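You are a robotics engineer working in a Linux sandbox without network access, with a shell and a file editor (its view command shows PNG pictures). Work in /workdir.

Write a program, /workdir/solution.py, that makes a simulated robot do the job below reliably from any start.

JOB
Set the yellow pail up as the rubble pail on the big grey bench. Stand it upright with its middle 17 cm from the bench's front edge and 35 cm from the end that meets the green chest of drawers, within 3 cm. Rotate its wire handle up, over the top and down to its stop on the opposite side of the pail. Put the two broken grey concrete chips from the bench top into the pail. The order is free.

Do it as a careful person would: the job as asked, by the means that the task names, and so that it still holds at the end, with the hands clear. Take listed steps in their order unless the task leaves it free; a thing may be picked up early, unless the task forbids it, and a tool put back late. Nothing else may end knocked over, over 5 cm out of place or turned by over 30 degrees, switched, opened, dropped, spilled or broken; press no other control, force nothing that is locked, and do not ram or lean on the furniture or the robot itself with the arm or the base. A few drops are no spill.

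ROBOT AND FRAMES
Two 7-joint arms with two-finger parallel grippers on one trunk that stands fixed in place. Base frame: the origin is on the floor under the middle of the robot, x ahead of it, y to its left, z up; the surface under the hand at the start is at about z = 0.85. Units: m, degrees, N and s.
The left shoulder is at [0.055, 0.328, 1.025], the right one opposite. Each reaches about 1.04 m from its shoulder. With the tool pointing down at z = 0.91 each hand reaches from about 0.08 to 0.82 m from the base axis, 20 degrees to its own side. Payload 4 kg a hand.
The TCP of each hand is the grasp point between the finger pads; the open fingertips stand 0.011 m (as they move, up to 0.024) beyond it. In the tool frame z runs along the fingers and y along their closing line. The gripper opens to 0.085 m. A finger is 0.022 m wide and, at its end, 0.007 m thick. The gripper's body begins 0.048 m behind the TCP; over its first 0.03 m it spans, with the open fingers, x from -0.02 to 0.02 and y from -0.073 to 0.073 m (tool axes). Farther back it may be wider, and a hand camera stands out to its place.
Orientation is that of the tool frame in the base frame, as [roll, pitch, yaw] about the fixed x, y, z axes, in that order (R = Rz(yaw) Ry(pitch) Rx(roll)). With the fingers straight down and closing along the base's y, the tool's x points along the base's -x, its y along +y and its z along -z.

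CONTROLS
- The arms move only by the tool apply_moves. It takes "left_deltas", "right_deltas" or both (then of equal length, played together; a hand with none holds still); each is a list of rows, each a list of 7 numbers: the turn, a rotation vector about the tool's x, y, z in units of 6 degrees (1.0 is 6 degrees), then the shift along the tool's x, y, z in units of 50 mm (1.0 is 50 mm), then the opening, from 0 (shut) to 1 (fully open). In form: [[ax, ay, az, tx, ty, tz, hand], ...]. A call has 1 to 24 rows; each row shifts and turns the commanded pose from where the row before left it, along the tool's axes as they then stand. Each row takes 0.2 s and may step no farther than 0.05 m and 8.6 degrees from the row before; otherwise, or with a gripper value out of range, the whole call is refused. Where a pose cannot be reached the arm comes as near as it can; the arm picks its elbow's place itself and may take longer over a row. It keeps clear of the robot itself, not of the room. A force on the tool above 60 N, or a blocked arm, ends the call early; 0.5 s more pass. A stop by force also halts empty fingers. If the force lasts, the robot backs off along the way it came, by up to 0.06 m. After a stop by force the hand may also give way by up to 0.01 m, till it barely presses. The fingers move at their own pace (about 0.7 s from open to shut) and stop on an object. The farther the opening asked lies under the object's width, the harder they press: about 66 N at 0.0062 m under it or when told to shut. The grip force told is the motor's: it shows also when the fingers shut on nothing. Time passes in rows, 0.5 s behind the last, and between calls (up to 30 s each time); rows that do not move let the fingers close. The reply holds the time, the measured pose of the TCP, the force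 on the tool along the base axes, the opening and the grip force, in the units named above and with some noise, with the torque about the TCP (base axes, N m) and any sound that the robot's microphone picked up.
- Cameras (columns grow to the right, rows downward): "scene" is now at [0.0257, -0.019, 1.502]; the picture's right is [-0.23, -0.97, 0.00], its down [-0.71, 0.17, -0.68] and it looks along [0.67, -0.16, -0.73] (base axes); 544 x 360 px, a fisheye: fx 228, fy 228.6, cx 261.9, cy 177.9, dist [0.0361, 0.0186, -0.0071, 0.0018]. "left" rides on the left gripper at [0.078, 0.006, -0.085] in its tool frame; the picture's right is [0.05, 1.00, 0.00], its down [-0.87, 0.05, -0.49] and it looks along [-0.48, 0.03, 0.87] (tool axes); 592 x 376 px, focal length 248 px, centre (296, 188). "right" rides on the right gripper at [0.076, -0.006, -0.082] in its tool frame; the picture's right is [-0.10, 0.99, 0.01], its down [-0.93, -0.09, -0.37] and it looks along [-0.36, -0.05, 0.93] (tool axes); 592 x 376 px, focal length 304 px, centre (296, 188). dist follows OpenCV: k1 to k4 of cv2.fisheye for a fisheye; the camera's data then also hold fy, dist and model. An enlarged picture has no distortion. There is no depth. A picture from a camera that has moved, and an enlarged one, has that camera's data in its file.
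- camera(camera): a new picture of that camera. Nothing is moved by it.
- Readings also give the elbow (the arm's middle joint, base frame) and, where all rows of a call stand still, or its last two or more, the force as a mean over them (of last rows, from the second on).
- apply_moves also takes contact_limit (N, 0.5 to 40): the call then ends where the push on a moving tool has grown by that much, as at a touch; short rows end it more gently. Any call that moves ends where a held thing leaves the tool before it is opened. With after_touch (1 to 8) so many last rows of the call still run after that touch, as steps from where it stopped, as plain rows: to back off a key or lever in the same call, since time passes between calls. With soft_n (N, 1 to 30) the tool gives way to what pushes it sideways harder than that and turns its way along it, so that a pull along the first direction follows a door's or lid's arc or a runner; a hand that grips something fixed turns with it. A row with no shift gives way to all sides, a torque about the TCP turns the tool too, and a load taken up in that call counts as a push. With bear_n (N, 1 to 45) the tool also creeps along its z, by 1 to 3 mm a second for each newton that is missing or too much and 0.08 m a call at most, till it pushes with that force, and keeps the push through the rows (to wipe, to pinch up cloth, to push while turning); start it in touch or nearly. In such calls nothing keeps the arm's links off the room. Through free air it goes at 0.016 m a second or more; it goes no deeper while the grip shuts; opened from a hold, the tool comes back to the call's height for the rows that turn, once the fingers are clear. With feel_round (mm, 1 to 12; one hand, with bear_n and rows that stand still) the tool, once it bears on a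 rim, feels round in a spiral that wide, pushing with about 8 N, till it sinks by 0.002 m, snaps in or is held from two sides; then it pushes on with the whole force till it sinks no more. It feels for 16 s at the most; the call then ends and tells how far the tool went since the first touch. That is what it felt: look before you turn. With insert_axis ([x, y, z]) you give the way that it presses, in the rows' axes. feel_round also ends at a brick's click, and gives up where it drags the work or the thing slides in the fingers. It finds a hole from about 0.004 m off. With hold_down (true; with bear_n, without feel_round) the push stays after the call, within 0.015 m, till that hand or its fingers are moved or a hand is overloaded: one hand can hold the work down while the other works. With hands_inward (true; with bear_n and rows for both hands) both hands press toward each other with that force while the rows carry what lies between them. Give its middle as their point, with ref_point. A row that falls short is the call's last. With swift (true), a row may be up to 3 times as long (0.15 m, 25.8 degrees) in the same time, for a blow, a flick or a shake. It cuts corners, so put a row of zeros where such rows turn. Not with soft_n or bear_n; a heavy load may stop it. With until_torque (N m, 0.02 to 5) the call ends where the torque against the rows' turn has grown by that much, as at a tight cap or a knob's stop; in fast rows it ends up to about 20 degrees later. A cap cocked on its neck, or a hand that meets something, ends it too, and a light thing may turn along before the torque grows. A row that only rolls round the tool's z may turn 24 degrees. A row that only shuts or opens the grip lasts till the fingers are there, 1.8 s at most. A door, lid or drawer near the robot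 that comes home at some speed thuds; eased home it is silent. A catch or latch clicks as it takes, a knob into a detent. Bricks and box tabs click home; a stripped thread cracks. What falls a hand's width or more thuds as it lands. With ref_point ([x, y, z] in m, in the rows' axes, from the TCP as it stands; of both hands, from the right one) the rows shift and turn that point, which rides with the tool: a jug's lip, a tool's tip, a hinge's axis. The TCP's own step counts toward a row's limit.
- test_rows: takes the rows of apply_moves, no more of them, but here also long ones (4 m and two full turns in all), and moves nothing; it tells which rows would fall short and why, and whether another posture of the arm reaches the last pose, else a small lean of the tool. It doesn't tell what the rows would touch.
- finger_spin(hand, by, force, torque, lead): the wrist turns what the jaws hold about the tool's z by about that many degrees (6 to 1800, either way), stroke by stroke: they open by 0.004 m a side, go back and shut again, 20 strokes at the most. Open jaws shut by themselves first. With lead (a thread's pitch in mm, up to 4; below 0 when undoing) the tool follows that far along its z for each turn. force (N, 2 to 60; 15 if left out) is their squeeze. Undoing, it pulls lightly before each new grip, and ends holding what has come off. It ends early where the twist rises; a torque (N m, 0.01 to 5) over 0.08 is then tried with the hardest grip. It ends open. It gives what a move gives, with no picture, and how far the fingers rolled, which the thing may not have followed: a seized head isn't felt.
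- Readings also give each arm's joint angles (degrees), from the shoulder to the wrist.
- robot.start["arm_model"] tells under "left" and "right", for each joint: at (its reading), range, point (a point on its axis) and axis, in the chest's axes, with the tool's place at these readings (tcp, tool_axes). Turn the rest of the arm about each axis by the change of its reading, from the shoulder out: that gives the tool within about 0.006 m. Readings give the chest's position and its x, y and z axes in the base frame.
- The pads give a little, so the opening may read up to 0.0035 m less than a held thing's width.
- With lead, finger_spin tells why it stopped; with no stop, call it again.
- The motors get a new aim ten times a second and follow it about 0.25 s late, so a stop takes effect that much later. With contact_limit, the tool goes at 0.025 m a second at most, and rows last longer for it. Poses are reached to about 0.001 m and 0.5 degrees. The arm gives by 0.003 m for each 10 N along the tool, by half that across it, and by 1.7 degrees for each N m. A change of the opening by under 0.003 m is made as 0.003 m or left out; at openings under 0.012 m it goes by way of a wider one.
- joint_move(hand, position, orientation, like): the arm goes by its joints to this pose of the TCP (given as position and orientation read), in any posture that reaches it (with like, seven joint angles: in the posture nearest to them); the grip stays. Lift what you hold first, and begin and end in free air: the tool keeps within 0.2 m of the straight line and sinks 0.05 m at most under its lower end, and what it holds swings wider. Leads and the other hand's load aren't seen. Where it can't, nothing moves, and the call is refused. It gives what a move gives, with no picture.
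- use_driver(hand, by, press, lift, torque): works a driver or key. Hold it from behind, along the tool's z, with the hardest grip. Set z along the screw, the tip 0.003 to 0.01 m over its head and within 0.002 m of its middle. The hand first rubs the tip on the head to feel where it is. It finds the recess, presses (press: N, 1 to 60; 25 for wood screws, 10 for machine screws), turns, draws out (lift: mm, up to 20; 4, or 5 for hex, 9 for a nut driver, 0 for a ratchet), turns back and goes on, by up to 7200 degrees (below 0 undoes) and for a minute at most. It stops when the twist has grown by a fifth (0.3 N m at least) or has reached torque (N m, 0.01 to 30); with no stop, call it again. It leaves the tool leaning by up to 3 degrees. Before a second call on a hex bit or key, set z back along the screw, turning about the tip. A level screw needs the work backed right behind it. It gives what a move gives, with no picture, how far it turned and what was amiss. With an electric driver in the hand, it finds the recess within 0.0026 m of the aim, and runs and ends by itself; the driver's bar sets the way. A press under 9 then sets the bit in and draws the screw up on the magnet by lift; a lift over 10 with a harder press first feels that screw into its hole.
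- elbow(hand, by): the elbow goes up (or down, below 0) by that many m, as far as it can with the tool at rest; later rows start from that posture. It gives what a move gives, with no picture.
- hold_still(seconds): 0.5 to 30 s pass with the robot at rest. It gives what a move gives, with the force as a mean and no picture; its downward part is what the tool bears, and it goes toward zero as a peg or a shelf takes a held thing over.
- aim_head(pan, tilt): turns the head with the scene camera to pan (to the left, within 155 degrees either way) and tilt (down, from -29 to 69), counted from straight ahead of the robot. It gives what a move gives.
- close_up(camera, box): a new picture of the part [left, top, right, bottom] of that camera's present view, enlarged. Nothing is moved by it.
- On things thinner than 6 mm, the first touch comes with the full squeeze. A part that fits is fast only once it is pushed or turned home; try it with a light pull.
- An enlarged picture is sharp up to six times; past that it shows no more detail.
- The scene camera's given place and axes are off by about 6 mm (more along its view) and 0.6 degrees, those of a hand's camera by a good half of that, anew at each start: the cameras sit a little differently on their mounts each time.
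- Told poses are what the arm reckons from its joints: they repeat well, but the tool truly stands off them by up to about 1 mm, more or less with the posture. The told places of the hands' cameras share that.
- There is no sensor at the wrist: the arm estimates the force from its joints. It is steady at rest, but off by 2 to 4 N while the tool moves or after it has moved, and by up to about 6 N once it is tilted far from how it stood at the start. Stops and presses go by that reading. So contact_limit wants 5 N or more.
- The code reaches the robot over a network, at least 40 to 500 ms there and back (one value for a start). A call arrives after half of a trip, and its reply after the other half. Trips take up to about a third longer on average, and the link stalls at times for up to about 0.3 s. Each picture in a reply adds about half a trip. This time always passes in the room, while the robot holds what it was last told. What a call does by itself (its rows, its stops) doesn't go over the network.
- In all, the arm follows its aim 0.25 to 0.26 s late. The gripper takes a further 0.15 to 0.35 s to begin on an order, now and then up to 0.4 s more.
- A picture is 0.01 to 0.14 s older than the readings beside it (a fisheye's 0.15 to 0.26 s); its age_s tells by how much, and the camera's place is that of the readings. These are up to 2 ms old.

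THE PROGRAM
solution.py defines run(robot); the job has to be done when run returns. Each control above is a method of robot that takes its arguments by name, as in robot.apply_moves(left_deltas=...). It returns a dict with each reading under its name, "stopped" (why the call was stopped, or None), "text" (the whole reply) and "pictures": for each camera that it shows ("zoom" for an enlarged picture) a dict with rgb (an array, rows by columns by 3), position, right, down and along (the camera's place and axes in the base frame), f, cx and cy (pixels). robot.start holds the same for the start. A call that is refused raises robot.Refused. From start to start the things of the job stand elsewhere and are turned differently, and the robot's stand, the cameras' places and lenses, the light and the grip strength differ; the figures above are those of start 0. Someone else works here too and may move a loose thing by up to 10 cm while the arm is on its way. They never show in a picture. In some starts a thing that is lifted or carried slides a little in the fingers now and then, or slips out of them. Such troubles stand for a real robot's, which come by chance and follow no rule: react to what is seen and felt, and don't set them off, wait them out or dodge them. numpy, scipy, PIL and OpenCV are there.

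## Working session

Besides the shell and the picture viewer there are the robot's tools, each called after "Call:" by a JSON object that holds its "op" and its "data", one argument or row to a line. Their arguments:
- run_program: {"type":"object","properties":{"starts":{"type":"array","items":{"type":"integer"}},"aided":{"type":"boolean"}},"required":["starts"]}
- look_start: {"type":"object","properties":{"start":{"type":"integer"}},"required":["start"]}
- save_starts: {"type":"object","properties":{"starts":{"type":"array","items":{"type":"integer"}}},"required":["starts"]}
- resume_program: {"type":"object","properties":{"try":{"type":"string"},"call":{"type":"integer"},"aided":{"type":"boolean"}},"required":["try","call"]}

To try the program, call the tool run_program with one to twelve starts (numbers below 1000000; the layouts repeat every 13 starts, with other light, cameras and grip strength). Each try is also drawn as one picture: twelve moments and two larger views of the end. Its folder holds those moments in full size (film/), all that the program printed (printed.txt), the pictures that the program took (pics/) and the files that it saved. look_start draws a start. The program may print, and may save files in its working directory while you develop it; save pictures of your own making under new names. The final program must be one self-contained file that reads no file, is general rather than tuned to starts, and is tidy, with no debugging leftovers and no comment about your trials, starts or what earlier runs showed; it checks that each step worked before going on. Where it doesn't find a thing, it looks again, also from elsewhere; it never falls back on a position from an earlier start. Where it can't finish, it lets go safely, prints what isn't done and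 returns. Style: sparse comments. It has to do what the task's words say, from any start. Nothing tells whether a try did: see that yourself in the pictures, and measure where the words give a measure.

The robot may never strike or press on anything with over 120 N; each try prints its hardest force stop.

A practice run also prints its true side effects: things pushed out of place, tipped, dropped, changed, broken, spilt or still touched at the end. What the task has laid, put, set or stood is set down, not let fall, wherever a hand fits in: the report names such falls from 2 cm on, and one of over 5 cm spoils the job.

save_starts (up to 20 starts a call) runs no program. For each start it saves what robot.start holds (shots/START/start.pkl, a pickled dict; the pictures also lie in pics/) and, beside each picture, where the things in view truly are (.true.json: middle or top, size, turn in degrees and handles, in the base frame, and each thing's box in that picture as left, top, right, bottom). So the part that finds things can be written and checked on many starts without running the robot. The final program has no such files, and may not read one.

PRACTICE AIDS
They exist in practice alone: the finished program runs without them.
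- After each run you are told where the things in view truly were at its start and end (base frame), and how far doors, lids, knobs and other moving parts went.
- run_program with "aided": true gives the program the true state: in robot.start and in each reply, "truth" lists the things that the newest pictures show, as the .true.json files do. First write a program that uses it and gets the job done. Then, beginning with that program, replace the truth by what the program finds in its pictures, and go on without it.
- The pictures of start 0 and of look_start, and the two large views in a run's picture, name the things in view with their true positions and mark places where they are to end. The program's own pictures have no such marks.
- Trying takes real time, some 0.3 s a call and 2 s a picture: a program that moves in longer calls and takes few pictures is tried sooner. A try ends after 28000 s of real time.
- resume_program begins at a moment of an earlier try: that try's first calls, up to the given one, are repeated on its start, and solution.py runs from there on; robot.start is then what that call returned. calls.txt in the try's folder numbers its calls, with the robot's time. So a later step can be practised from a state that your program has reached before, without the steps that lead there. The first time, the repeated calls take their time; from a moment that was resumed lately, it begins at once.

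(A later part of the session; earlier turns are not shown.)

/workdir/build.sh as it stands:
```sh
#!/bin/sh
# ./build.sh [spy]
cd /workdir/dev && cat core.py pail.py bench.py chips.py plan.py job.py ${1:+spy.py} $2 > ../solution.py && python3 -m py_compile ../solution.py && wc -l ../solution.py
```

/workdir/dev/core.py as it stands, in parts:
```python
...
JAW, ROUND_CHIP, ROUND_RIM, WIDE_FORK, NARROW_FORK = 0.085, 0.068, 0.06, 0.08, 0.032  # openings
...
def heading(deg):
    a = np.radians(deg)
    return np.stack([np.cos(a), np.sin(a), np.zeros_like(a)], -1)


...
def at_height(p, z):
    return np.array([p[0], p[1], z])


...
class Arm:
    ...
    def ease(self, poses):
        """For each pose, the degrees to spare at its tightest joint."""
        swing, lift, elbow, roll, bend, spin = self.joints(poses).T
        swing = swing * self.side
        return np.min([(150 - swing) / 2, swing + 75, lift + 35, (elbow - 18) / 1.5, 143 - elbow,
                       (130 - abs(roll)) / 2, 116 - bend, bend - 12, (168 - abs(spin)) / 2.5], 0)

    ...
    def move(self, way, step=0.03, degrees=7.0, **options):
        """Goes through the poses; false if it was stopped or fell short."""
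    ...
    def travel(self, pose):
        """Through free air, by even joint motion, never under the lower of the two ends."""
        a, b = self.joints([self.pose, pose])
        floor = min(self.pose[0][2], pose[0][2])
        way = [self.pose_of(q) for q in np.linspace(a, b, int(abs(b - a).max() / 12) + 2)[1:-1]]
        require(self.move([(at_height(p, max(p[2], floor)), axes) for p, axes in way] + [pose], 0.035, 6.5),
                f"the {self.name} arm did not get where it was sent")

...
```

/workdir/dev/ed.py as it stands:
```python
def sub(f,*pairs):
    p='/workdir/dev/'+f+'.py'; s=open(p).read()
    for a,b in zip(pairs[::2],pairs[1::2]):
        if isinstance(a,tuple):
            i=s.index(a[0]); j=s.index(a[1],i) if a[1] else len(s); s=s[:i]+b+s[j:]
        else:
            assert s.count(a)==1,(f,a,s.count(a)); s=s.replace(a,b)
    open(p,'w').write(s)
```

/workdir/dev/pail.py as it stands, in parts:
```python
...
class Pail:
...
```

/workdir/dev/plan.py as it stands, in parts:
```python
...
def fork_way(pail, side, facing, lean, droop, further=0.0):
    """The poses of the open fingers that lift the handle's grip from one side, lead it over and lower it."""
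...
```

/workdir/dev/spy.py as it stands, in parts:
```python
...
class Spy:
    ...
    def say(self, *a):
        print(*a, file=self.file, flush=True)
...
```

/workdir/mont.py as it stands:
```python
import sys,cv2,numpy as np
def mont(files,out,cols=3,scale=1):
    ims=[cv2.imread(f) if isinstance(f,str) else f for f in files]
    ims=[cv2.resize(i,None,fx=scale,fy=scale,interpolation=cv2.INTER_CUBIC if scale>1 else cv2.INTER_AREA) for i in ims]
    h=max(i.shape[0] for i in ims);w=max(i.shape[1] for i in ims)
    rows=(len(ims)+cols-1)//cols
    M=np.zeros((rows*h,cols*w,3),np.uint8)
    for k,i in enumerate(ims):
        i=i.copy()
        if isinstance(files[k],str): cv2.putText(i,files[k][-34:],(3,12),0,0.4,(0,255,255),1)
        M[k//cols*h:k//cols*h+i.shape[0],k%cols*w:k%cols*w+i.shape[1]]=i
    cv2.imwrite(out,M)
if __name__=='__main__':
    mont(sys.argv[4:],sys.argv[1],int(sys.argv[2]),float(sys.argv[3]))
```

Call:
{"op": "run_program", "data": {
  "starts": [1,2,8,4],
  "aided": true
}}

```text
start 1: the program ran to its end; ended at 420 s after 169 calls; force stops 0; side effects: none; picture: runs/013_start1/film.png
truly, at the start (base frame, m): bucket middle [0.649, -0.175, 0.981], turned -15.0 degrees; second bucket handle middle [0.615, -0.303, 1.087], turned to 93.0 degrees (shut 93.0, open -93.0); concrete chip middle [0.829, 0.058, 0.862], turned -108.0 degrees; concrete chip middle [0.674, -0.006, 0.861], turned 11.0 degrees; probe thermometer middle [0.513, -0.592, 0.858], turned -141.0 degrees; rebound hammer plunger middle [0.697, 0.362, 0.874], slid to -0.0 (shut 0.0, open 0.06); mould of fresh concrete middle [0.839, -0.462, 0.905], turned -83.0 degrees
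truly, at the end (base frame, m): bucket middle [0.568, 0.311, 0.981], turned 0.0 degrees; main bench top [0.865, -0.263, 0.848], turned -85.0 degrees; second bucket handle middle [0.567, 0.444, 1.087], turned to -93.0 degrees (shut 93.0, open -93.0); concrete chip middle [0.541, 0.364, 0.866], turned -161.0 degrees; concrete chip middle [0.557, 0.306, 0.865], turned -101.0 degrees
truly, parts that move: second bucket handle turns from 93 (shut) to -93 (open) degrees: 93 at the start, -93 to 93 on the way, -93 at the end; rebound hammer plunger slides from 0 (shut) to 60 (open) mm: -0 at the start, -0 to -0 on the way, -0 at the end; ultrasonic pulse tester sliding probe slides from 0 (shut) to 46 (open) mm: 0 at the start, 0 to 0 on the way, 0 at the end; bench scale tare button slides from 0 (shut) to 2 (open) mm: -0 at the start, -0 to -0 on the way, -0 at the end; cube height gauge jaw slides from 0 (shut) to 80 (open) mm: 0.3 at the start, 0.3 to 0.3 on the way, 0.3 at the end
Done

start 2: the program ran to its end; ended at 703 s after 335 calls; force stops 0; side effects: none; picture: runs/013_start2/film.png
truly, at the start (base frame, m): bucket middle [0.501, -0.317, 0.987], turned 176.0 degrees; second bucket handle middle [0.511, -0.176, 1.1], turned to 93.0 degrees (shut 93.0, open -93.0); concrete chip middle [0.661, -0.131, 0.857], turned 178.0 degrees; rebound hammer plunger middle [0.681, 0.352, 0.871], slid to -0.0 (shut 0.0, open 0.06)
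truly, at the end (base frame, m): bucket middle [0.578, 0.217, 0.987], turned 168.0 degrees; main bench top [0.779, -0.389, 0.846], turned -94.0 degrees; second bucket handle middle [0.549, 0.078, 1.1], turned to -93.0 degrees (shut 93.0, open -93.0); concrete chip middle [0.595, 0.232, 0.862], turned -135.0 degrees; concrete chip middle [0.557, 0.217, 0.861], turned 62.0 degrees
truly, parts that move: second bucket handle turns from 93 (shut) to -93 (open) degrees: 93 at the start, -93 to 93 on the way, -93 at the end; rebound hammer plunger slides from 0 (shut) to 60 (open) mm: -0 at the start, -0 to -0 on the way, -0 at the end; ultrasonic pulse tester sliding probe slides from 0 (shut) to 46 (open) mm: 0 at the start, 0 to 0 on the way, 0 at the end; bench scale tare button slides from 0 (shut) to 2 (open) mm: -0 at the start, -0 to -0 on the way, -0 at the end; cube height gauge jaw slides from 0 (shut) to 80 (open) mm: 0.3 at the start, 0.3 to 0.3 on the way, 0.3 at the end
the pail moved as the handle was lifted
the handle did not come along
the handle did not come along
Done

start 8: the program ran to its end; ended at 435 s after 246 calls; force stops 0; side effects: none; picture: runs/013_start8/film.png
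truly, at the start (base frame, m): bucket middle [0.599, 0.176, 0.979], turned 109.0 degrees; concrete chip middle [0.504, 0.431, 0.857], turned -32.0 degrees; concrete chip middle [0.305, 0.307, 0.857], turned 28.0 degrees; mould oil pot middle [0.615, 0.567, 0.867], turned -59.0 degrees
truly, at the end (base frame, m): bucket middle [0.279, 0.543, 0.979], turned 42.0 degrees; main bench top [0.851, 0.245, 0.844], turned -50.0 degrees; second bucket handle middle [0.188, 0.642, 1.086], turned to -93.0 degrees (shut 93.0, open -93.0); concrete chip middle [0.275, 0.569, 0.861], turned -96.0 degrees; concrete chip middle [0.285, 0.523, 0.861], turned -163.0 degrees; rebound hammer middle [0.334, 0.829, 0.871], turned -26.0 degrees
truly, parts that move: second bucket handle turns from 93 (shut) to -93 (open) degrees: 93 at the start, -93 to 93 on the way, -93 at the end; rebound hammer plunger slides from 0 (shut) to 60 (open) mm: -0 at the start, -0 to -0 on the way, -0 at the end; ultrasonic pulse tester sliding probe slides from 0 (shut) to 46 (open) mm: 0 at the start, 0 to 0 on the way, 0 at the end; cube height gauge jaw slides from 0 (shut) to 80 (open) mm: 0.3 at the start, 0.3 to 0.3 on the way, 0.3 at the end; bench scale tare button slides from 0 (shut) to 2 (open) mm: -0 at the start, -0 to -0 on the way, -0 at the end
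Done

start 4: the program ran to its end; ended at 453 s after 201 calls; force stops 0; side effects: none; picture: runs/013_start4/film.png
truly, at the start (base frame, m): bucket middle [0.629, -0.333, 0.969], turned -85.0 degrees; main bench top [0.889, -0.315, 0.843], turned -85.0 degrees; second bucket handle middle [0.503, -0.345, 1.07], turned to 93.0 degrees (shut 93.0, open -93.0); concrete chip middle [0.773, 0.048, 0.856], turned -75.0 degrees; concrete chip middle [0.648, -0.066, 0.855], turned 48.0 degrees
truly, at the end (base frame, m): bucket middle [0.603, 0.271, 0.969], turned -6.0 degrees; main bench top [0.889, -0.315, 0.843], turned -85.0 degrees; second bucket handle middle [0.617, 0.396, 1.07], turned to -93.0 degrees (shut 93.0, open -93.0); concrete chip middle [0.643, 0.29, 0.86], turned 116.0 degrees; concrete chip middle [0.601, 0.243, 0.859], turned 45.0 degrees
truly, parts that move: second bucket handle turns from 93 (shut) to -93 (open) degrees: 93 at the start, -93 to 93 on the way, -93 at the end; rebound hammer plunger slides from 0 (shut) to 60 (open) mm: -0 at the start, -0 to -0 on the way, -0 at the end; ultrasonic pulse tester sliding probe slides from 0 (shut) to 46 (open) mm: 0 at the start, 0 to 0 on the way, 0 at the end; bench scale tare button slides from 0 (shut) to 2 (open) mm: -0 at the start, -0 to -0 on the way, -0 at the end; cube height gauge jaw slides from 0 (shut) to 80 (open) mm: 0.3 at the start, 0.3 to 0.3 on the way, 0.3 at the end
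the handle did not come along
Done
```

```bash
cd /workdir && cp solution.py dev/v1_solution.py; cat > lg.sh <<'EOF'
#!/bin/sh
# lg.sh run [from_pattern]: short log
sed -n "/${2:-.}/,\$p" /workdir/runs/$1/log.txt | sed -E 's/\["stopped in row ([0-9]+)[^]]*$/stop\1/; s/\["stopped in row ([0-9]+).*/stop\1/; s/ q \[[^]]*\]//; s/(T \[[^]]*\] [-0-9.]+ [0-9.]+ [-0-9.None]+).*/\1/; s/apply //; s/close_up/cu/; s/, / /g' | cut -c1-170
EOF
chmod +x lg.sh; ./lg.sh 013_start2 choose_place | grep -vE "^ +[0-9]+ [0-9.]+ (r|joint|elbow)" | head -120
```

```text
# 112 choose_place [] -> [[0.5777 0.2207 0.8453] 0.0160]
  116 cu scene T [0.501 -0.317 0.987] 176.0 0 93.0
  120 cu scene T [0.501 -0.317 0.987] 176.0 0 93.0
  124 camera right T [0.58 0.22 1.004] 166.0 0 93.0
  126 camera right T [0.581 0.219 0.988] 166.0 0 93.0
# 128 carry [] -> None
  131 249.9 l [0.4748 0.4574 1.2963] F [-0.4 0.9 1.2] w 0.0852  
  132 252.1 l [0.5044 0.2864 1.3274] F [0.6 0.2 -0.1] w 0.0852  
  133 camera left T [0.581 0.22 0.987] 166.0 0 93.0
  134 257.5 l [0.4896 0.2205 1.3276] F [-0.1 -0.9 -0.1] w 0.0852  
  135 259.7 l [0.4863 0.1964 1.3277] F [0.2 -0.5 -0.6] w 0.0852  
  136 camera left T [0.581 0.22 0.987] 166.0 0 93.0
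  137 265.4 l [0.2083 0.7042 1.238] F [1.0 0.4 -1.9] w 0.0852  
  138 267.5 l [0.0821 0.7198 1.2255] F [1.2 0.0 1.0] w 0.0852  
  142 cu scene T [0.581 0.22 0.987] 166.0 0 93.0
# 142 inspect pail([0.5816 0.2192 0.8452] s0.2991 yaw164.8) side 180 in [[-0.022  0.001]] off 0.0042
  145 cu scene T [0.581 0.22 0.987] 166.0 0 93.0
# 145 chips_in_sight False -> [chip([ 0.706 -0.363] d1.9 l63 o0.012)]
  148 camera right T [0.581 0.22 0.987] 166.0 0 93.0
  149 cu right T [0.581 0.22 0.987] 166.0 0 93.0
# 155 pick right chip([ 0.706 -0.363] d1.9 l63 o0.012) -> None
# 161 put_down right -> None
  165 346.6 l [0.5041 0.3237 1.3153] F [0.4 -0.7 -0.4] w 0.0852  
  166 347.8 l [0.4997 0.2361 1.3283] F [1.2 -0.9 -0.2] w 0.0852  
  167 camera left T [0.581 0.22 0.987] 166.0 0 93.0
  168 353.9 l [0.1557 0.7147 1.2334] F [1.9 -1.0 -0.9] w 0.0852  
  169 355.1 l [0.0802 0.7181 1.2243] F [1.7 -0.4 1.3] w 0.0852  
  172 cu scene T [0.581 0.22 0.987] 166.0 0 93.0
# 172 inspect pail([0.5812 0.2189 0.8453] s0.2993 yaw164.8) side 180 in [[-0.022  0.   ]] off 0.0039
  175 cu scene T [0.581 0.22 0.987] 166.0 0 93.0
# 175 chips_in_sight False -> [chip([ 0.557 -0.079] d1.8 l34 o0.007)]
  176 367.4 l [0.5962 0.3117 1.2154] F [0.7 -1.2 0.2] w 0.0852  
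  177 371.3 l [0.5214 -0.0478 1.2109] F [0.6 0.5 -0.6] w 0.0852  
  178 camera left T [0.581 0.22 0.987] 166.0 0 93.0
  179 cu left T [0.581 0.22 0.987] 166.0 0 93.0
  180 374.4 l [0.5639 -0.0803 1.1988] F [1.2 0.5 -0.2] w 0.0684  
  181 376.7 l [0.5643 -0.0807 1.0047] F [1.3 -0.1 -1.0] w 0.0684  
  182 383.3 l [0.5651 -0.0817 0.8719] F [0.8 -1.0 1.7] w 0.0684  
  183 385.0 l [0.565 -0.0818 0.8719] F [0.8 -0.6 1.9] w 0.0291  
  184 388.4 l [0.5655 -0.0785 1.198] F [0.5 -0.5 -1.3] w 0.0291  
# 184 pick left chip([ 0.557 -0.079] d1.8 l34 o0.007) -> None
  185 393.8 l [0.6058 0.1478 1.1998] F [0.5 -0.7 0.3] w 0.0291  
  186 396.3 l [0.5975 0.2369 1.1991] F [0.7 0.2 0.9] w 0.0291  
  189 cu scene T [0.581 0.22 0.987] 166.0 0 93.0
  190 399.8 l [0.5978 0.2362 1.198] F [-0.2 0.3 -1.3] w 0.0291  
  192 413.8 l [0.5963 0.2359 0.9105] F [0.7 0.6 0.9] w 0.0291  
  193 418.7 l [0.5985 0.2362 0.8764] F [0.7 -0.5 1.2] w 0.0291 stop22
  194 419.5 l [0.5981 0.2364 0.8772] F [1.3 -0.3 0.3] w 0.0291  
  195 421.2 l [0.5981 0.2364 0.8772] F [1.3 0.0 0.6] w 0.0516  
  196 424.6 l [0.5958 0.2369 1.1982] F [1.2 -0.3 -0.2] w 0.0516  
# 196 put_down left -> None
# 196 put_in left [1.2357] -> None
  197 429.9 l [0.4993 0.2362 1.3292] F [1.5 -0.6 -0.1] w 0.0852  
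  198 camera left T [0.581 0.22 0.987] 166.0 0 93.0
  199 435.4 l [0.1562 0.7163 1.2344] F [1.7 0.4 -0.6] w 0.0852  
  200 436.6 l [0.0801 0.7192 1.2254] F [1.9 0.6 -1.2] w 0.0852  
  204 cu scene T [0.581 0.22 0.987] 166.0 0 93.0
# 204 inspect pail([0.5813 0.2195 0.8454] s0.2991 yaw165.7) side 180 in [[-0.022  0.001] [0.016 0.015]] off 0.0038
  205 448.8 l [0.6286 0.4042 1.2298] F [1.2 -0.5 -0.2] w 0.0804  
  206 453.4 l [0.6299 0.4025 1.147] F [1.3 -0.4 -0.4] w 0.0804  
  209 cu scene T [0.581 0.22 0.987] 166.0 0 93.0
  210 458.0 l [0.6193 0.3659 1.1241] F [1.4 -0.3 -0.1] w 0.0804  
  213 cu scene T [0.581 0.22 0.987] 166.0 0 93.0
  214 463.7 l [0.6132 0.3407 1.2049] F [1.4 0.2 -1.8] w 0.0804  
  217 cu scene T [0.579 0.215 0.987] 166.0 0 65.4
# 217 pail_still -> False
  218 471.3 l [0.6299 0.4032 1.2202] F [1.2 -0.5 -0.3] w 0.0804  
  219 472.1 l [0.6289 0.4035 1.2285] F [0.6 -0.6 0.2] w 0.0804  
! 219 lay_over the pail moved as the handle was lifted
  220 475.9 l [0.499 0.2337 1.328] F [-0.2 0.2 0.8] w 0.0852  
  221 camera left T [0.579 0.214 0.987] 166.0 0 93.0
  222 482.1 l [0.1574 0.7163 1.2359] F [0.4 0.8 0.2] w 0.0852  
  223 483.2 l [0.0806 0.7191 1.2242] F [0.8 0.3 0.5] w 0.0852  
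  226 cu scene T [0.579 0.214 0.987] 166.0 0 93.0
# 226 inspect pail([0.5798 0.213  0.8454] s0.2991 yaw165.7) side 180 in [[-0.02   0.002] [0.016 0.015]] off 0.0080
  227 491.8 l [0.6294 0.3993 1.2274] F [0.9 -0.5 -0.6] w 0.0804  
  228 495.5 l [0.6281 0.4018 1.1467] F [2.3 -1.3 1.3] w 0.0804  
  231 cu scene T [0.579 0.214 0.987] 166.0 0 93.0
  232 500.2 l [0.6201 0.3626 1.1237] F [1.4 1.2 0.4] w 0.0804  
  235 cu scene T [0.579 0.214 0.987] 166.0 0 93.0
  236 505.9 l [0.6121 0.336 1.2056] F [0.6 -0.1 0.4] w 0.0804  
  239 cu scene T [0.578 0.209 0.987] 166.0 0 66.0
  240 511.2 l [0.5935 0.2602 1.2708] F [-0.3 0.1 1.4] w 0.0804  
  241 513.5 l [0.5934 0.2599 1.2708] F [-0.1 0.3 1.4] w 0.0324  
  242 514.8 l [0.5752 0.2142 1.2744] F [1.1 -0.3 0.2] w 0.0324  
  243 516.2 l [0.5751 0.214 1.2745] F [1.2 -0.5 0.7] w 0.0111  
  244 517.5 l [0.5751 0.214 1.2745] F [1.2 -0.6 0.7] w 0.0324  
  245 522.9 l [0.6165 0.355 1.1606] F [0.8 -0.9 1.0] w 0.0795  
  246 527.3 l [0.6283 0.4003 1.2285] F [1.5 -0.9 0.0] w 0.0795  
! 246 lay_over the handle did not come along
  247 530.2 l [0.4992 0.2319 1.3294] F [0.8 -0.8 -1.8] w 0.0852  
  248 camera left T [0.577 0.205 0.987] 166.0 0 93.0
  249 535.7 l [0.1563 0.7171 1.235] F [1.1 0.4 0.2] w 0.0852  
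  250 536.8 l [0.0803 0.7191 1.2248] F [1.5 -0.2 -0.2] w 0.0852  
  254 cu scene T [0.577 0.205 0.987] 166.0 0 93.0
# 254 inspect pail([0.5773 0.2045 0.8454] s0.2990 yaw166.8) side 180 in [[-0.02   0.001] [0.017 0.015]] off 0.0162
  255 548.2 l [0.6217 0.392 1.2298] F [0.7 -1.6 -0.6] w 0.0804  
  256 552.8 l [0.6221 0.3894 1.1485] F [1.6 -0.4 -0.4] w 0.0804  
  259 cu scene T [0.577 0.205 0.987] 166.0 0 93.0
  260 557.4 l [0.6136 0.3527 1.1238] F [0.8 0.5 -1.3] w 0.0804  
  263 cu scene T [0.577 0.205 0.987] 166.0 0 93.0
  264 563.1 l [0.6077 0.3262 1.2051] F [0.9 0.8 -1.5] w 0.0804  
  267 cu scene T [0.575 0.201 0.987] 166.0 0 65.7
  268 568.4 l [0.5895 0.2517 1.2689] F [0.0 0.3 -0.8] w 0.0804  
  269 570.7 l [0.5898 0.2516 1.2685] F [-0.1 0.4 0.2] w 0.0324  
  270 572.1 l [0.5722 0.2053 1.2731] F [0.1 0.2 -0.5] w 0.0324  
  271 573.4 l [0.5722 0.2052 1.2731] F [0.0 0.2 -0.6] w 0.0111  
  272 574.8 l [0.5722 0.2052 1.2731] F [-0.2 0.3 -0.5] w 0.0324  
  273 580.2 l [0.6116 0.3453 1.1595] F [0.6 -0.6 -0.1] w 0.0804  
  274 584.7 l [0.622 0.3904 1.2284] F [0.6 -0.8 -1.5] w 0.0804  
! 274 lay_over the handle did not come along
  275 587.6 l [0.4966 0.2237 1.3288] F [0.7 -0.9 -0.9] w 0.0852  
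  276 camera left T [0.573 0.192 0.987] 167.0 0 93.0
  277 593.1 l [0.1568 0.7169 1.2362] F [0.7 0.7 0.1] w 0.0852  
  278 594.2 l [0.0805 0.7193 1.2246] F [1.4 0.3 -1.1] w 0.0852  
  281 cu scene T [0.573 0.192 0.987] 167.0 0 93.0
# 281 inspect pail([0.5738 0.1914 0.8454] s0.2991 yaw166.1) side 180 in [[-0.02 -0.  ] [0.016 0.014]] off 0.0295
# 281 choose_place [] -> [[0.5777 0.2207 0.8453] 0.0160]
  282 603.4 l [0.4591 0.3583 1.2056] F [0.2 0.5 -0.3] w 0.0603  
  283 605.7 l [0.4195 0.1471 1.1996] F [-0.1 -0.3 0.0] w 0.0603  
```

```bash
cd /workdir && for s in 1 2 4 8; do echo == $s; ./lg.sh 013_start$s | grep -B9 "# [0-9]* carry" | cut -c1-110; ./lg.sh 013_start$s | grep -E "feel|survey|choose"; done
```

```text
== 1
  119 cu scene T [0.649 -0.175 0.981] -15.0 0 93.0
  120 302.7 l [0.5828 -0.0637 1.0866] F [1.1 -2.1 3.5] w 0.0073  
  121 304.3 l [0.584 -0.0613 1.0983] F [2.0 -0.4 -7.1] w 0.0076  
  122 310.1 l [0.4754 0.4038 1.0955] F [1.7 -1.7 -6.6] w 0.0076  
  123 camera left T [0.57 0.313 0.991] 2.0 1 93.0
  124 312.6 l [0.4746 0.4043 1.0877] F [-0.1 -0.5 -3.7] w 0.0076 stop6
  125 camera left T [0.569 0.312 0.984] 2.0 1 93.0
  126 316.4 l [0.4752 0.4029 1.0878] F [0.5 -1.8 0.4] w 0.0596  
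  127 319.9 l [0.4468 0.4054 1.183] F [1.4 -0.2 -0.6] w 0.0596  
# 127 carry [] -> None
# 42 feel_level -> 0.8480
# 42 survey goal [0.5719 0.3116 0.848 ] 5.25 pail([ 0.6512 -0.1743  0.848 ] s0.2779 yaw-14.2)
# 110 choose_place [] -> [[0.5606 0.3075 0.848 ] 0.0160]
== 2
  120 cu scene T [0.501 -0.317 0.987] 176.0 0 93.0
  121 220.1 r [0.4243 -0.4343 1.1002] F [0.7 0.9 0.3] w 0.0093  
  122 221.5 r [0.4238 -0.4333 1.1149] F [0.0 0.0 -6.4] w 0.0093  
  123 227.0 r [0.4859 0.1166 1.1171] F [-0.4 -2.6 -5.3] w 0.0096  
  124 camera right T [0.58 0.22 1.004] 166.0 0 93.0
  125 229.6 r [0.4854 0.1165 1.1009] F [-1.3 -2.3 -3.9] w 0.0096  
  126 camera right T [0.581 0.219 0.988] 166.0 0 93.0
  127 232.7 r [0.4861 0.1173 1.1006] F [-1.7 -1.1 -1.3] w 0.0603  
  128 235.1 r [0.4722 0.1013 1.1974] F [-0.9 -2.0 -0.4] w 0.0603  
# 128 carry [] -> None
--
  290 cu scene T [0.573 0.192 0.987] 167.0 0 93.0
  291 617.7 l [0.4388 0.1523 1.0999] F [-1.4 1.8 0.8] w 0.0072  
  292 619.4 l [0.4406 0.1519 1.1157] F [1.3 0.7 -6.6] w 0.0072  
  293 621.6 l [0.4449 0.1782 1.1171] F [0.4 -0.9 -5.3] w 0.0072  
  294 camera left T [0.579 0.223 1.007] 168.0 1 93.0
  295 624.0 l [0.4447 0.1775 1.0994] F [0.4 -0.4 -5.3] w 0.0072  
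  296 camera left T [0.579 0.222 0.99] 168.0 1 93.0
  297 627.1 l [0.4447 0.1781 1.1002] F [-0.2 -0.3 -0.9] w 0.06  
  298 629.5 l [0.4238 0.1714 1.1986] F [1.4 -1.1 -0.4] w 0.06  
# 298 carry [] -> None
# 41 feel_level -> 0.8452
# 41 survey goal [0.5777 0.2207 0.8453] -3.75 pail([ 0.501  -0.3181  0.8453] s0.2984 yaw176.4)
# 112 choose_place [] -> [[0.5777 0.2207 0.8453] 0.0160]
# 281 choose_place [] -> [[0.5777 0.2207 0.8453] 0.0160]
== 4
  121 272.1 r [0.6816 -0.2193 1.0752] F [1.5 2.3 0.7] w 0.0075  
  122 273.5 r [0.681 -0.2208 1.0901] F [1.7 1.7 -3.0] w 0.0075  
  123 278.9 r [0.5229 0.2598 1.0922] F [0.1 0.7 1.9] w 0.0082  
  124 280.3 r [0.4969 0.3367 1.092] F [-0.2 -1.2 2.6] w 0.0082  
  125 camera right T [0.6 0.261 0.969] -7.0 0 93.0
  126 282.1 r [0.4961 0.3365 1.0917] F [0.2 0.4 3.6] w 0.0082 stop5
  127 camera right T [0.6 0.261 0.969] -7.0 0 93.0
  128 286.6 r [0.4966 0.3361 1.0914] F [0.3 0.4 -0.4] w 0.0598  
  129 289.3 r [0.4693 0.3151 1.1684] F [1.4 1.6 -0.7] w 0.0598  
# 129 carry [] -> None
# 42 feel_level -> 0.8439
# 42 survey goal [0.5966 0.2617 0.844 ] 5.25 pail([ 0.6275 -0.333   0.844 ] s0.2676 yaw-85.1)
# 111 choose_place [] -> [[0.5966 0.2617 0.844 ] 0.0160]
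== 8
  120 cu scene T [0.599 0.176 0.979] 109.0 0 93.0
  121 221.6 l [0.4679 0.1985 1.0847] F [2.1 0.9 1.6] w 0.0088  
  122 223.3 l [0.4678 0.1991 1.1019] F [1.2 -1.5 -5.6] w 0.0085  
  123 229.2 l [0.2486 0.6702 1.1003] F [2.5 -2.1 -7.9] w 0.0085  
  124 camera left T [0.281 0.541 0.994] 42.0 1 93.0
  125 231.7 l [0.249 0.6711 1.0852] F [-0.9 -1.6 -3.6] w 0.0085  
  126 camera left T [0.281 0.541 0.98] 42.0 1 93.0
  127 235.2 l [0.2489 0.67 1.0848] F [0.2 -2.1 -1.7] w 0.0595  
  128 237.6 l [0.2427 0.6908 1.1825] F [0.6 -2.0 -1.4] w 0.0595  
# 128 carry [] -> None
# 41 feel_level -> 0.8439
# 41 survey goal [0.281  0.5425 0.8439] 40.5 pail([0.5992 0.1756 0.8439] s0.2845 yaw110.4)
# 111 choose_place [] -> [[0.281  0.5425 0.8439] 0.0160]
```

```bash
cd /workdir && cat > dev/t6.py <<'EOF'

def run(robot):
    spy = Spy(robot)
    state = dict(robot.start)
    state.setdefault('arm_model', MODEL); state.setdefault('chest position', [0, 0, 1.025])
    state.update(spy.hold_still(seconds=0.5))
    arm = Arm(spy, state, 'left')
    def tp():
        spy.camera(camera='left'); T = spy.T['bucket']
        return Pail(at_height(T['centre'], T['foot_top_z'][0]), 0.2991, T['yaw'] + 90)
    spy.camera(camera='scene')
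    for lean, droop, further in ((48, 34, 0), (48, 5, 0), (24, 34, 0), (48, 34, -0.004)):
        pail = tp()
        facing = np.sign(heading(pail.spout + 270) @ (pail.foot - arm.shoulder))
        rising, over, sinking = fork_way(pail, 180, facing, lean, droop, further)
        spy.say('==', lean, droop, further, spy.T['second bucket handle'], spy.T['bucket']['size'], arm.ease(rising).min())
        arm.opening = WIDE_FORK
        arm.travel(rising[0]); arm.move(rising[1:3], 0.01); tp()
        for p in rising[3:]:
            arm.move([p], 0.008); tp()
        arm.move(rising[-2:1:-1], 0.01); tp()
        arm.move(rising[1::-1], 0.01)
EOF
python3 -c "
import pickle
print('MODEL =',pickle.load(open('/workdir/shots/2/start.pkl','rb'))['arm_model'])" >> dev/t6.py; ./build.sh spy t6.py; grep "# [0-9]* lay_over" runs/013*/log.txt
```

```text
1125 ../solution.py
runs/013_start1/log.txt:# 162 lay_over left [1.0000 48 10] -> None
runs/013_start2/log.txt:# 328 lay_over left [-1.0000 36 34] -> None
runs/013_start4/log.txt:# 194 lay_over left [1.0000 48 10] -> None
runs/013_start8/log.txt:# 175 lay_over left [1.0000 36 34] -> None
```

Call:
{"op": "resume_program", "data": {
  "try": "013_start2",
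  "call": 204,
  "aided": true
}}

```text
start 2: the program ran to its end; ended at 550 s after 94 calls; force stops 0; side effects: none; picture: runs/014_start2/film.png
truly, at the start (base frame, m): bucket middle [0.501, -0.317, 0.987], turned 176.0 degrees; second bucket handle middle [0.511, -0.176, 1.1], turned to 93.0 degrees (shut 93.0, open -93.0); concrete chip middle [0.661, -0.131, 0.857], turned 178.0 degrees; rebound hammer plunger middle [0.681, 0.352, 0.871], slid to -0.0 (shut 0.0, open 0.06)
truly, at the end (base frame, m): bucket middle [0.57, 0.173, 0.987], turned 166.0 degrees; main bench top [0.779, -0.389, 0.846], turned -94.0 degrees; second bucket handle middle [0.604, 0.311, 1.1], turned to 93.0 degrees (shut 93.0, open -93.0); rebound hammer plunger middle [0.681, 0.352, 0.871], slid to -0.0 (shut 0.0, open 0.06); rebound hammer middle [0.815, 0.424, 0.873], turned -152.0 degrees
truly, parts that move: second bucket handle turns from 93 (shut) to -93 (open) degrees: 93 at the start, 29.9 to 93 on the way, 93 at the end; rebound hammer plunger slides from 0 (shut) to 60 (open) mm: -0 at the start, -0 to -0 on the way, -0 at the end; ultrasonic pulse tester sliding probe slides from 0 (shut) to 46 (open) mm: 0 at the start, 0 to 0 on the way, 0 at the end; cube height gauge jaw slides from 0 (shut) to 80 (open) mm: 0.3 at the start, 0.3 to 0.3 on the way, 0.3 at the end
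```

```bash
cd /workdir && grep -E "==|camera left" runs/014_start2/log.txt | sed -E 's/ *[0-9]+ camera left T \[([^]]*), 0.98.\] [0-9.]+ ([0-9]+) ([-0-9.None]+).*/\1 t\2 h\3;/' | tr '\n' ' ' | sed 's/==/\n==/g'; cd runs/014_start2/pics; python3 /workdir/mont.py /workdir/v/a.png 3 0.9 $(ls *_left.png | tail -44 | sed -n '2p;3p;4p;6p;8p;10p')
```

```text
0.581, 0.22 t0 h93.0; 
== 48 34 0 {'name': 'second bucket handle', 'centre': [0.615, 0.358, 1.1], 'handles': [[0.619, 0.371, 1.099]], 'moves': 'turns', 'axis': [-0.97, 0.24, 0.0], 'pivot': [0.581, 0.22, 1.108], 'now': 93.0, 'shut_open': [93.0, -93.0]} [0.299, 0.295, 0.283] 28.139577486401357 0.581, 0.22 t0 h93.0; 0.58, 0.219 t0 h91.1; 0.58, 0.217 t0 h81.9; 0.58, 0.216 t0 h73.7; 0.58, 0.216 t0 h64.6; 0.579, 0.215 t0 h56.7; 0.579, 0.213 t0 h48.5; 0.578, 0.21 t0 h40.8; 0.577, 0.209 t0 h32.0; 0.577, 0.209 t0 h93.0; 0.577, 0.209 t0 h93.0; 
== 48 5 0 {'name': 'second bucket handle', 'centre': [0.611, 0.346, 1.1], 'handles': [[0.614, 0.36, 1.099]], 'moves': 'turns', 'axis': [-0.97, 0.24, 0.0], 'pivot': [0.577, 0.209, 1.108], 'now': 93.0, 'shut_open': [93.0, -93.0]} [0.299, 0.295, 0.283] 20.114902954387304 0.577, 0.209 t0 h93.0; 0.577, 0.209 t0 h90.4; 0.577, 0.208 t0 h81.7; 0.577, 0.208 t0 h72.6; 0.577, 0.207 t0 h64.0; 0.577, 0.204 t0 h56.0; 0.576, 0.203 t0 h47.4; 0.576, 0.203 t0 h38.9; 0.576, 0.202 t0 h29.9; 0.575, 0.199 t0 h93.0; 0.575, 0.199 t0 h93.0; 
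== 24 34 0 {'name': 'second bucket handle', 'centre': [0.609, 0.337, 1.1], 'handles': [[0.613, 0.35, 1.099]], 'moves': 'turns', 'axis': [-0.97, 0.24, 0.0], 'pivot': [0.575, 0.199, 1.108], 'now': 93.0, 'shut_open': [93.0, -93.0]} [0.299, 0.295, 0.283] 6.355358497412453 0.575, 0.199 t0 h93.0; 0.575, 0.198 t0 h90.9; 0.575, 0.197 t0 h82.3; 0.574, 0.195 t0 h73.5; 0.574, 0.193 t0 h65.7; 0.573, 0.191 t0 h58.2; 0.572, 0.187 t0 h93.0; 0.572, 0.187 t0 h93.0; 0.572, 0.187 t0 h93.0; 0.572, 0.187 t0 h93.0; 0.572, 0.187 t0 h93.0; 
== 48 34 -0.004 {'name': 'second bucket handle', 'centre': [0.605, 0.325, 1.1], 'handles': [[0.609, 0.339, 1.099]], 'moves': 'turns', 'axis': [-0.97, 0.24, 0.0], 'pivot': [0.572, 0.187, 1.108], 'now': 93.0, 'shut_open': [93.0, -93.0]} [0.299, 0.295, 0.283] 27.061442241548846 0.572, 0.187 t0 h93.0; 0.572, 0.184 t0 h90.1; 0.571, 0.184 t0 h81.5; 0.571, 0.183 t0 h73.0; 0.571, 0.181 t0 h64.7; 0.571, 0.18 t0 h56.5; 0.57, 0.178 t0 h47.9; 0.57, 0.176 t0 h39.9; 0.57, 0.174 t0 h31.8; 0.57, 0.173 t0 h93.0; 
```

View /workdir/v/a.png

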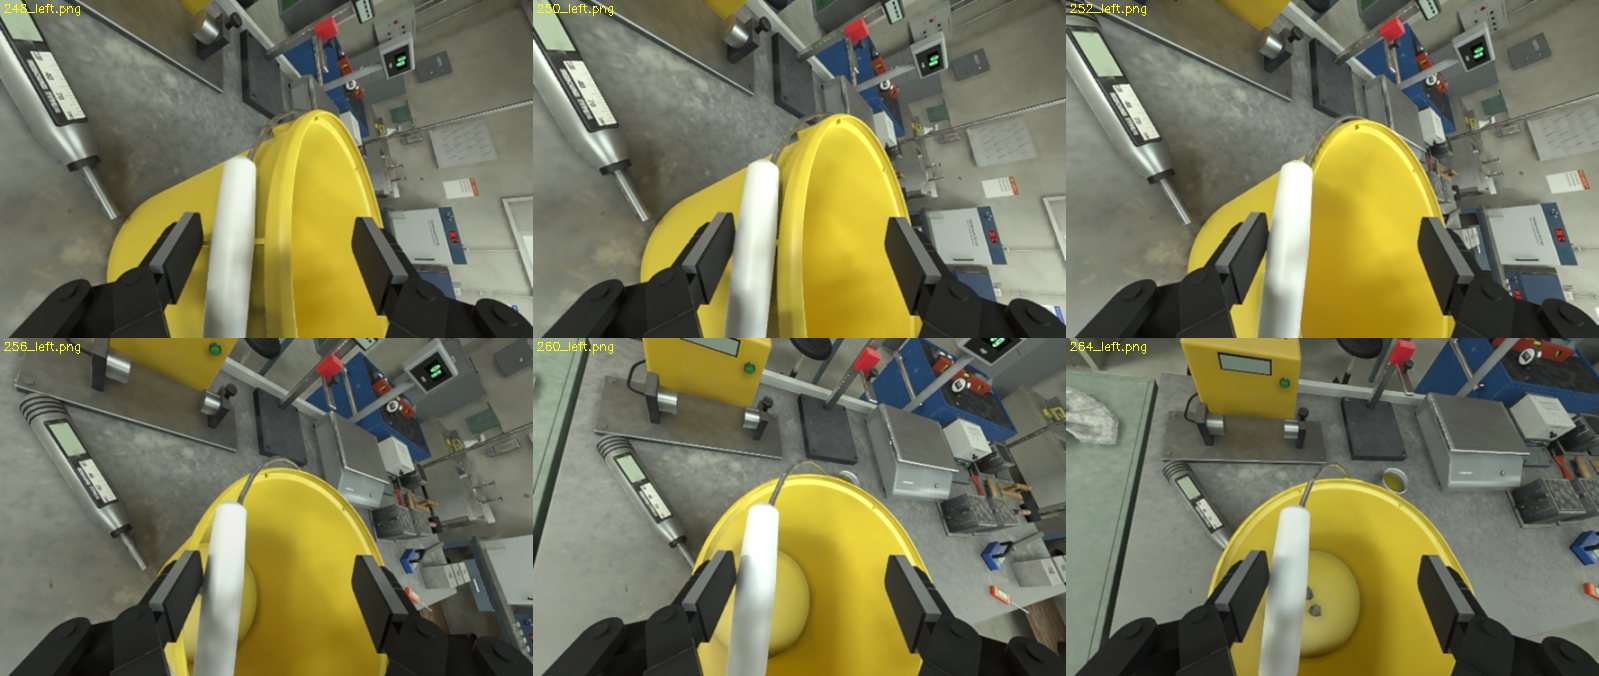

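```bash
cd /workdir && python3 - <<'EOF'
exec(open('/workdir/dev/ed.py').read())
sub('t6',("    for lean, droop","MODEL = "),'''    for step, wait, deep in ((0.002, 0, 0), (0.008, 10, 0), (0.02, 0, 0), (0.008, 0, 0.015), (0.002, 0, 0.015)):
        pail = tp()
        facing = np.sign(heading(pail.spout + 270) @ (pail.foot - arm.shoulder))
        rising, over, sinking = fork_way(pail, 180, facing, 48, 15, 0)
        r2 = fork_way(pail, 180, facing, 48, 15, -deep)[0]
        rising = rising[:6] + r2[8:]
        spy.say('==', step, wait, deep)
        arm.opening = WIDE_FORK
        arm.travel(rising[0]); arm.move(rising[1:3], 0.01); tp()
        arm.move(rising[3:9], step); tp()
        if wait:
            spy.hold_still(seconds=wait); tp()
        arm.move(rising[9:], step); tp()
        arm.move(rising[-2:1:-1], step); tp()
        arm.move(rising[1::-1], 0.01)
''')
EOF
./build.sh spy t6.py
```

```text
1129 ../solution.py
```

Call:
{"op": "resume_program", "data": {
  "try": "013_start2",
  "call": 204,
  "aided": true
}}

```text
start 2: the program ran to its end; ended at 625 s after 74 calls; force stops 0; side effects: none; picture: runs/015_start2/film.png
truly, at the start (base frame, m): bucket middle [0.501, -0.317, 0.987], turned 176.0 degrees; second bucket handle middle [0.511, -0.176, 1.1], turned to 93.0 degrees (shut 93.0, open -93.0); concrete chip middle [0.661, -0.131, 0.857], turned 178.0 degrees; rebound hammer plunger middle [0.681, 0.352, 0.871], slid to -0.0 (shut 0.0, open 0.06)
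truly, at the end (base frame, m): bucket middle [0.558, 0.121, 0.987], turned 166.0 degrees; main bench top [0.779, -0.389, 0.846], turned -94.0 degrees; second bucket handle middle [0.593, 0.258, 1.1], turned to 93.0 degrees (shut 93.0, open -93.0); rebound hammer middle [0.815, 0.424, 0.873], turned -152.0 degrees
truly, parts that move: second bucket handle turns from 93 (shut) to -93 (open) degrees: 93 at the start, 32.4 to 93 on the way, 93 at the end; rebound hammer plunger slides from 0 (shut) to 60 (open) mm: -0 at the start, -0 to -0 on the way, -0 at the end
```

```bash
cd /workdir && grep -E "==|camera left" runs/015_start2/log.txt | sed -E 's/ *[0-9]+ camera left T \[([^]]*), 0.98.\] [0-9.]+ ([0-9]+) ([-0-9.None]+).*/\1 t\2 h\3;/' | tr '\n' ' ' | sed 's/==/\n==/g'
```

```text
0.581, 0.22 t0 h93.0; 
== 0.002 0 0 0.581, 0.22 t0 h93.0; 0.577, 0.206 t0 h93.0; 0.577, 0.206 t0 h93.0; 0.577, 0.206 t0 h93.0; 0.577, 0.206 t0 h93.0; 
== 0.008 10 0 0.577, 0.206 t0 h93.0; 0.574, 0.19 t0 h35.6; 0.574, 0.19 t0 h35.7; 0.574, 0.19 t0 h35.7; 0.574, 0.189 t0 h93.0; 0.574, 0.189 t0 h93.0; 
== 0.02 0 0 0.574, 0.189 t0 h93.0; 0.571, 0.177 t0 h32.4; 0.571, 0.177 t0 h32.4; 0.57, 0.174 t0 h93.0; 0.57, 0.174 t0 h93.0; 
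== 0.008 0 0.015 0.57, 0.174 t0 h93.0; 0.564, 0.145 t0 h37.2; 0.564, 0.145 t0 h37.1; 0.564, 0.145 t0 h93.0; 0.564, 0.145 t0 h93.0; 
== 0.002 0 0.015 0.564, 0.145 t0 h93.0; 0.558, 0.121 t0 h93.0; 0.558, 0.121 t0 h93.0; 0.558, 0.121 t0 h93.0; 
```

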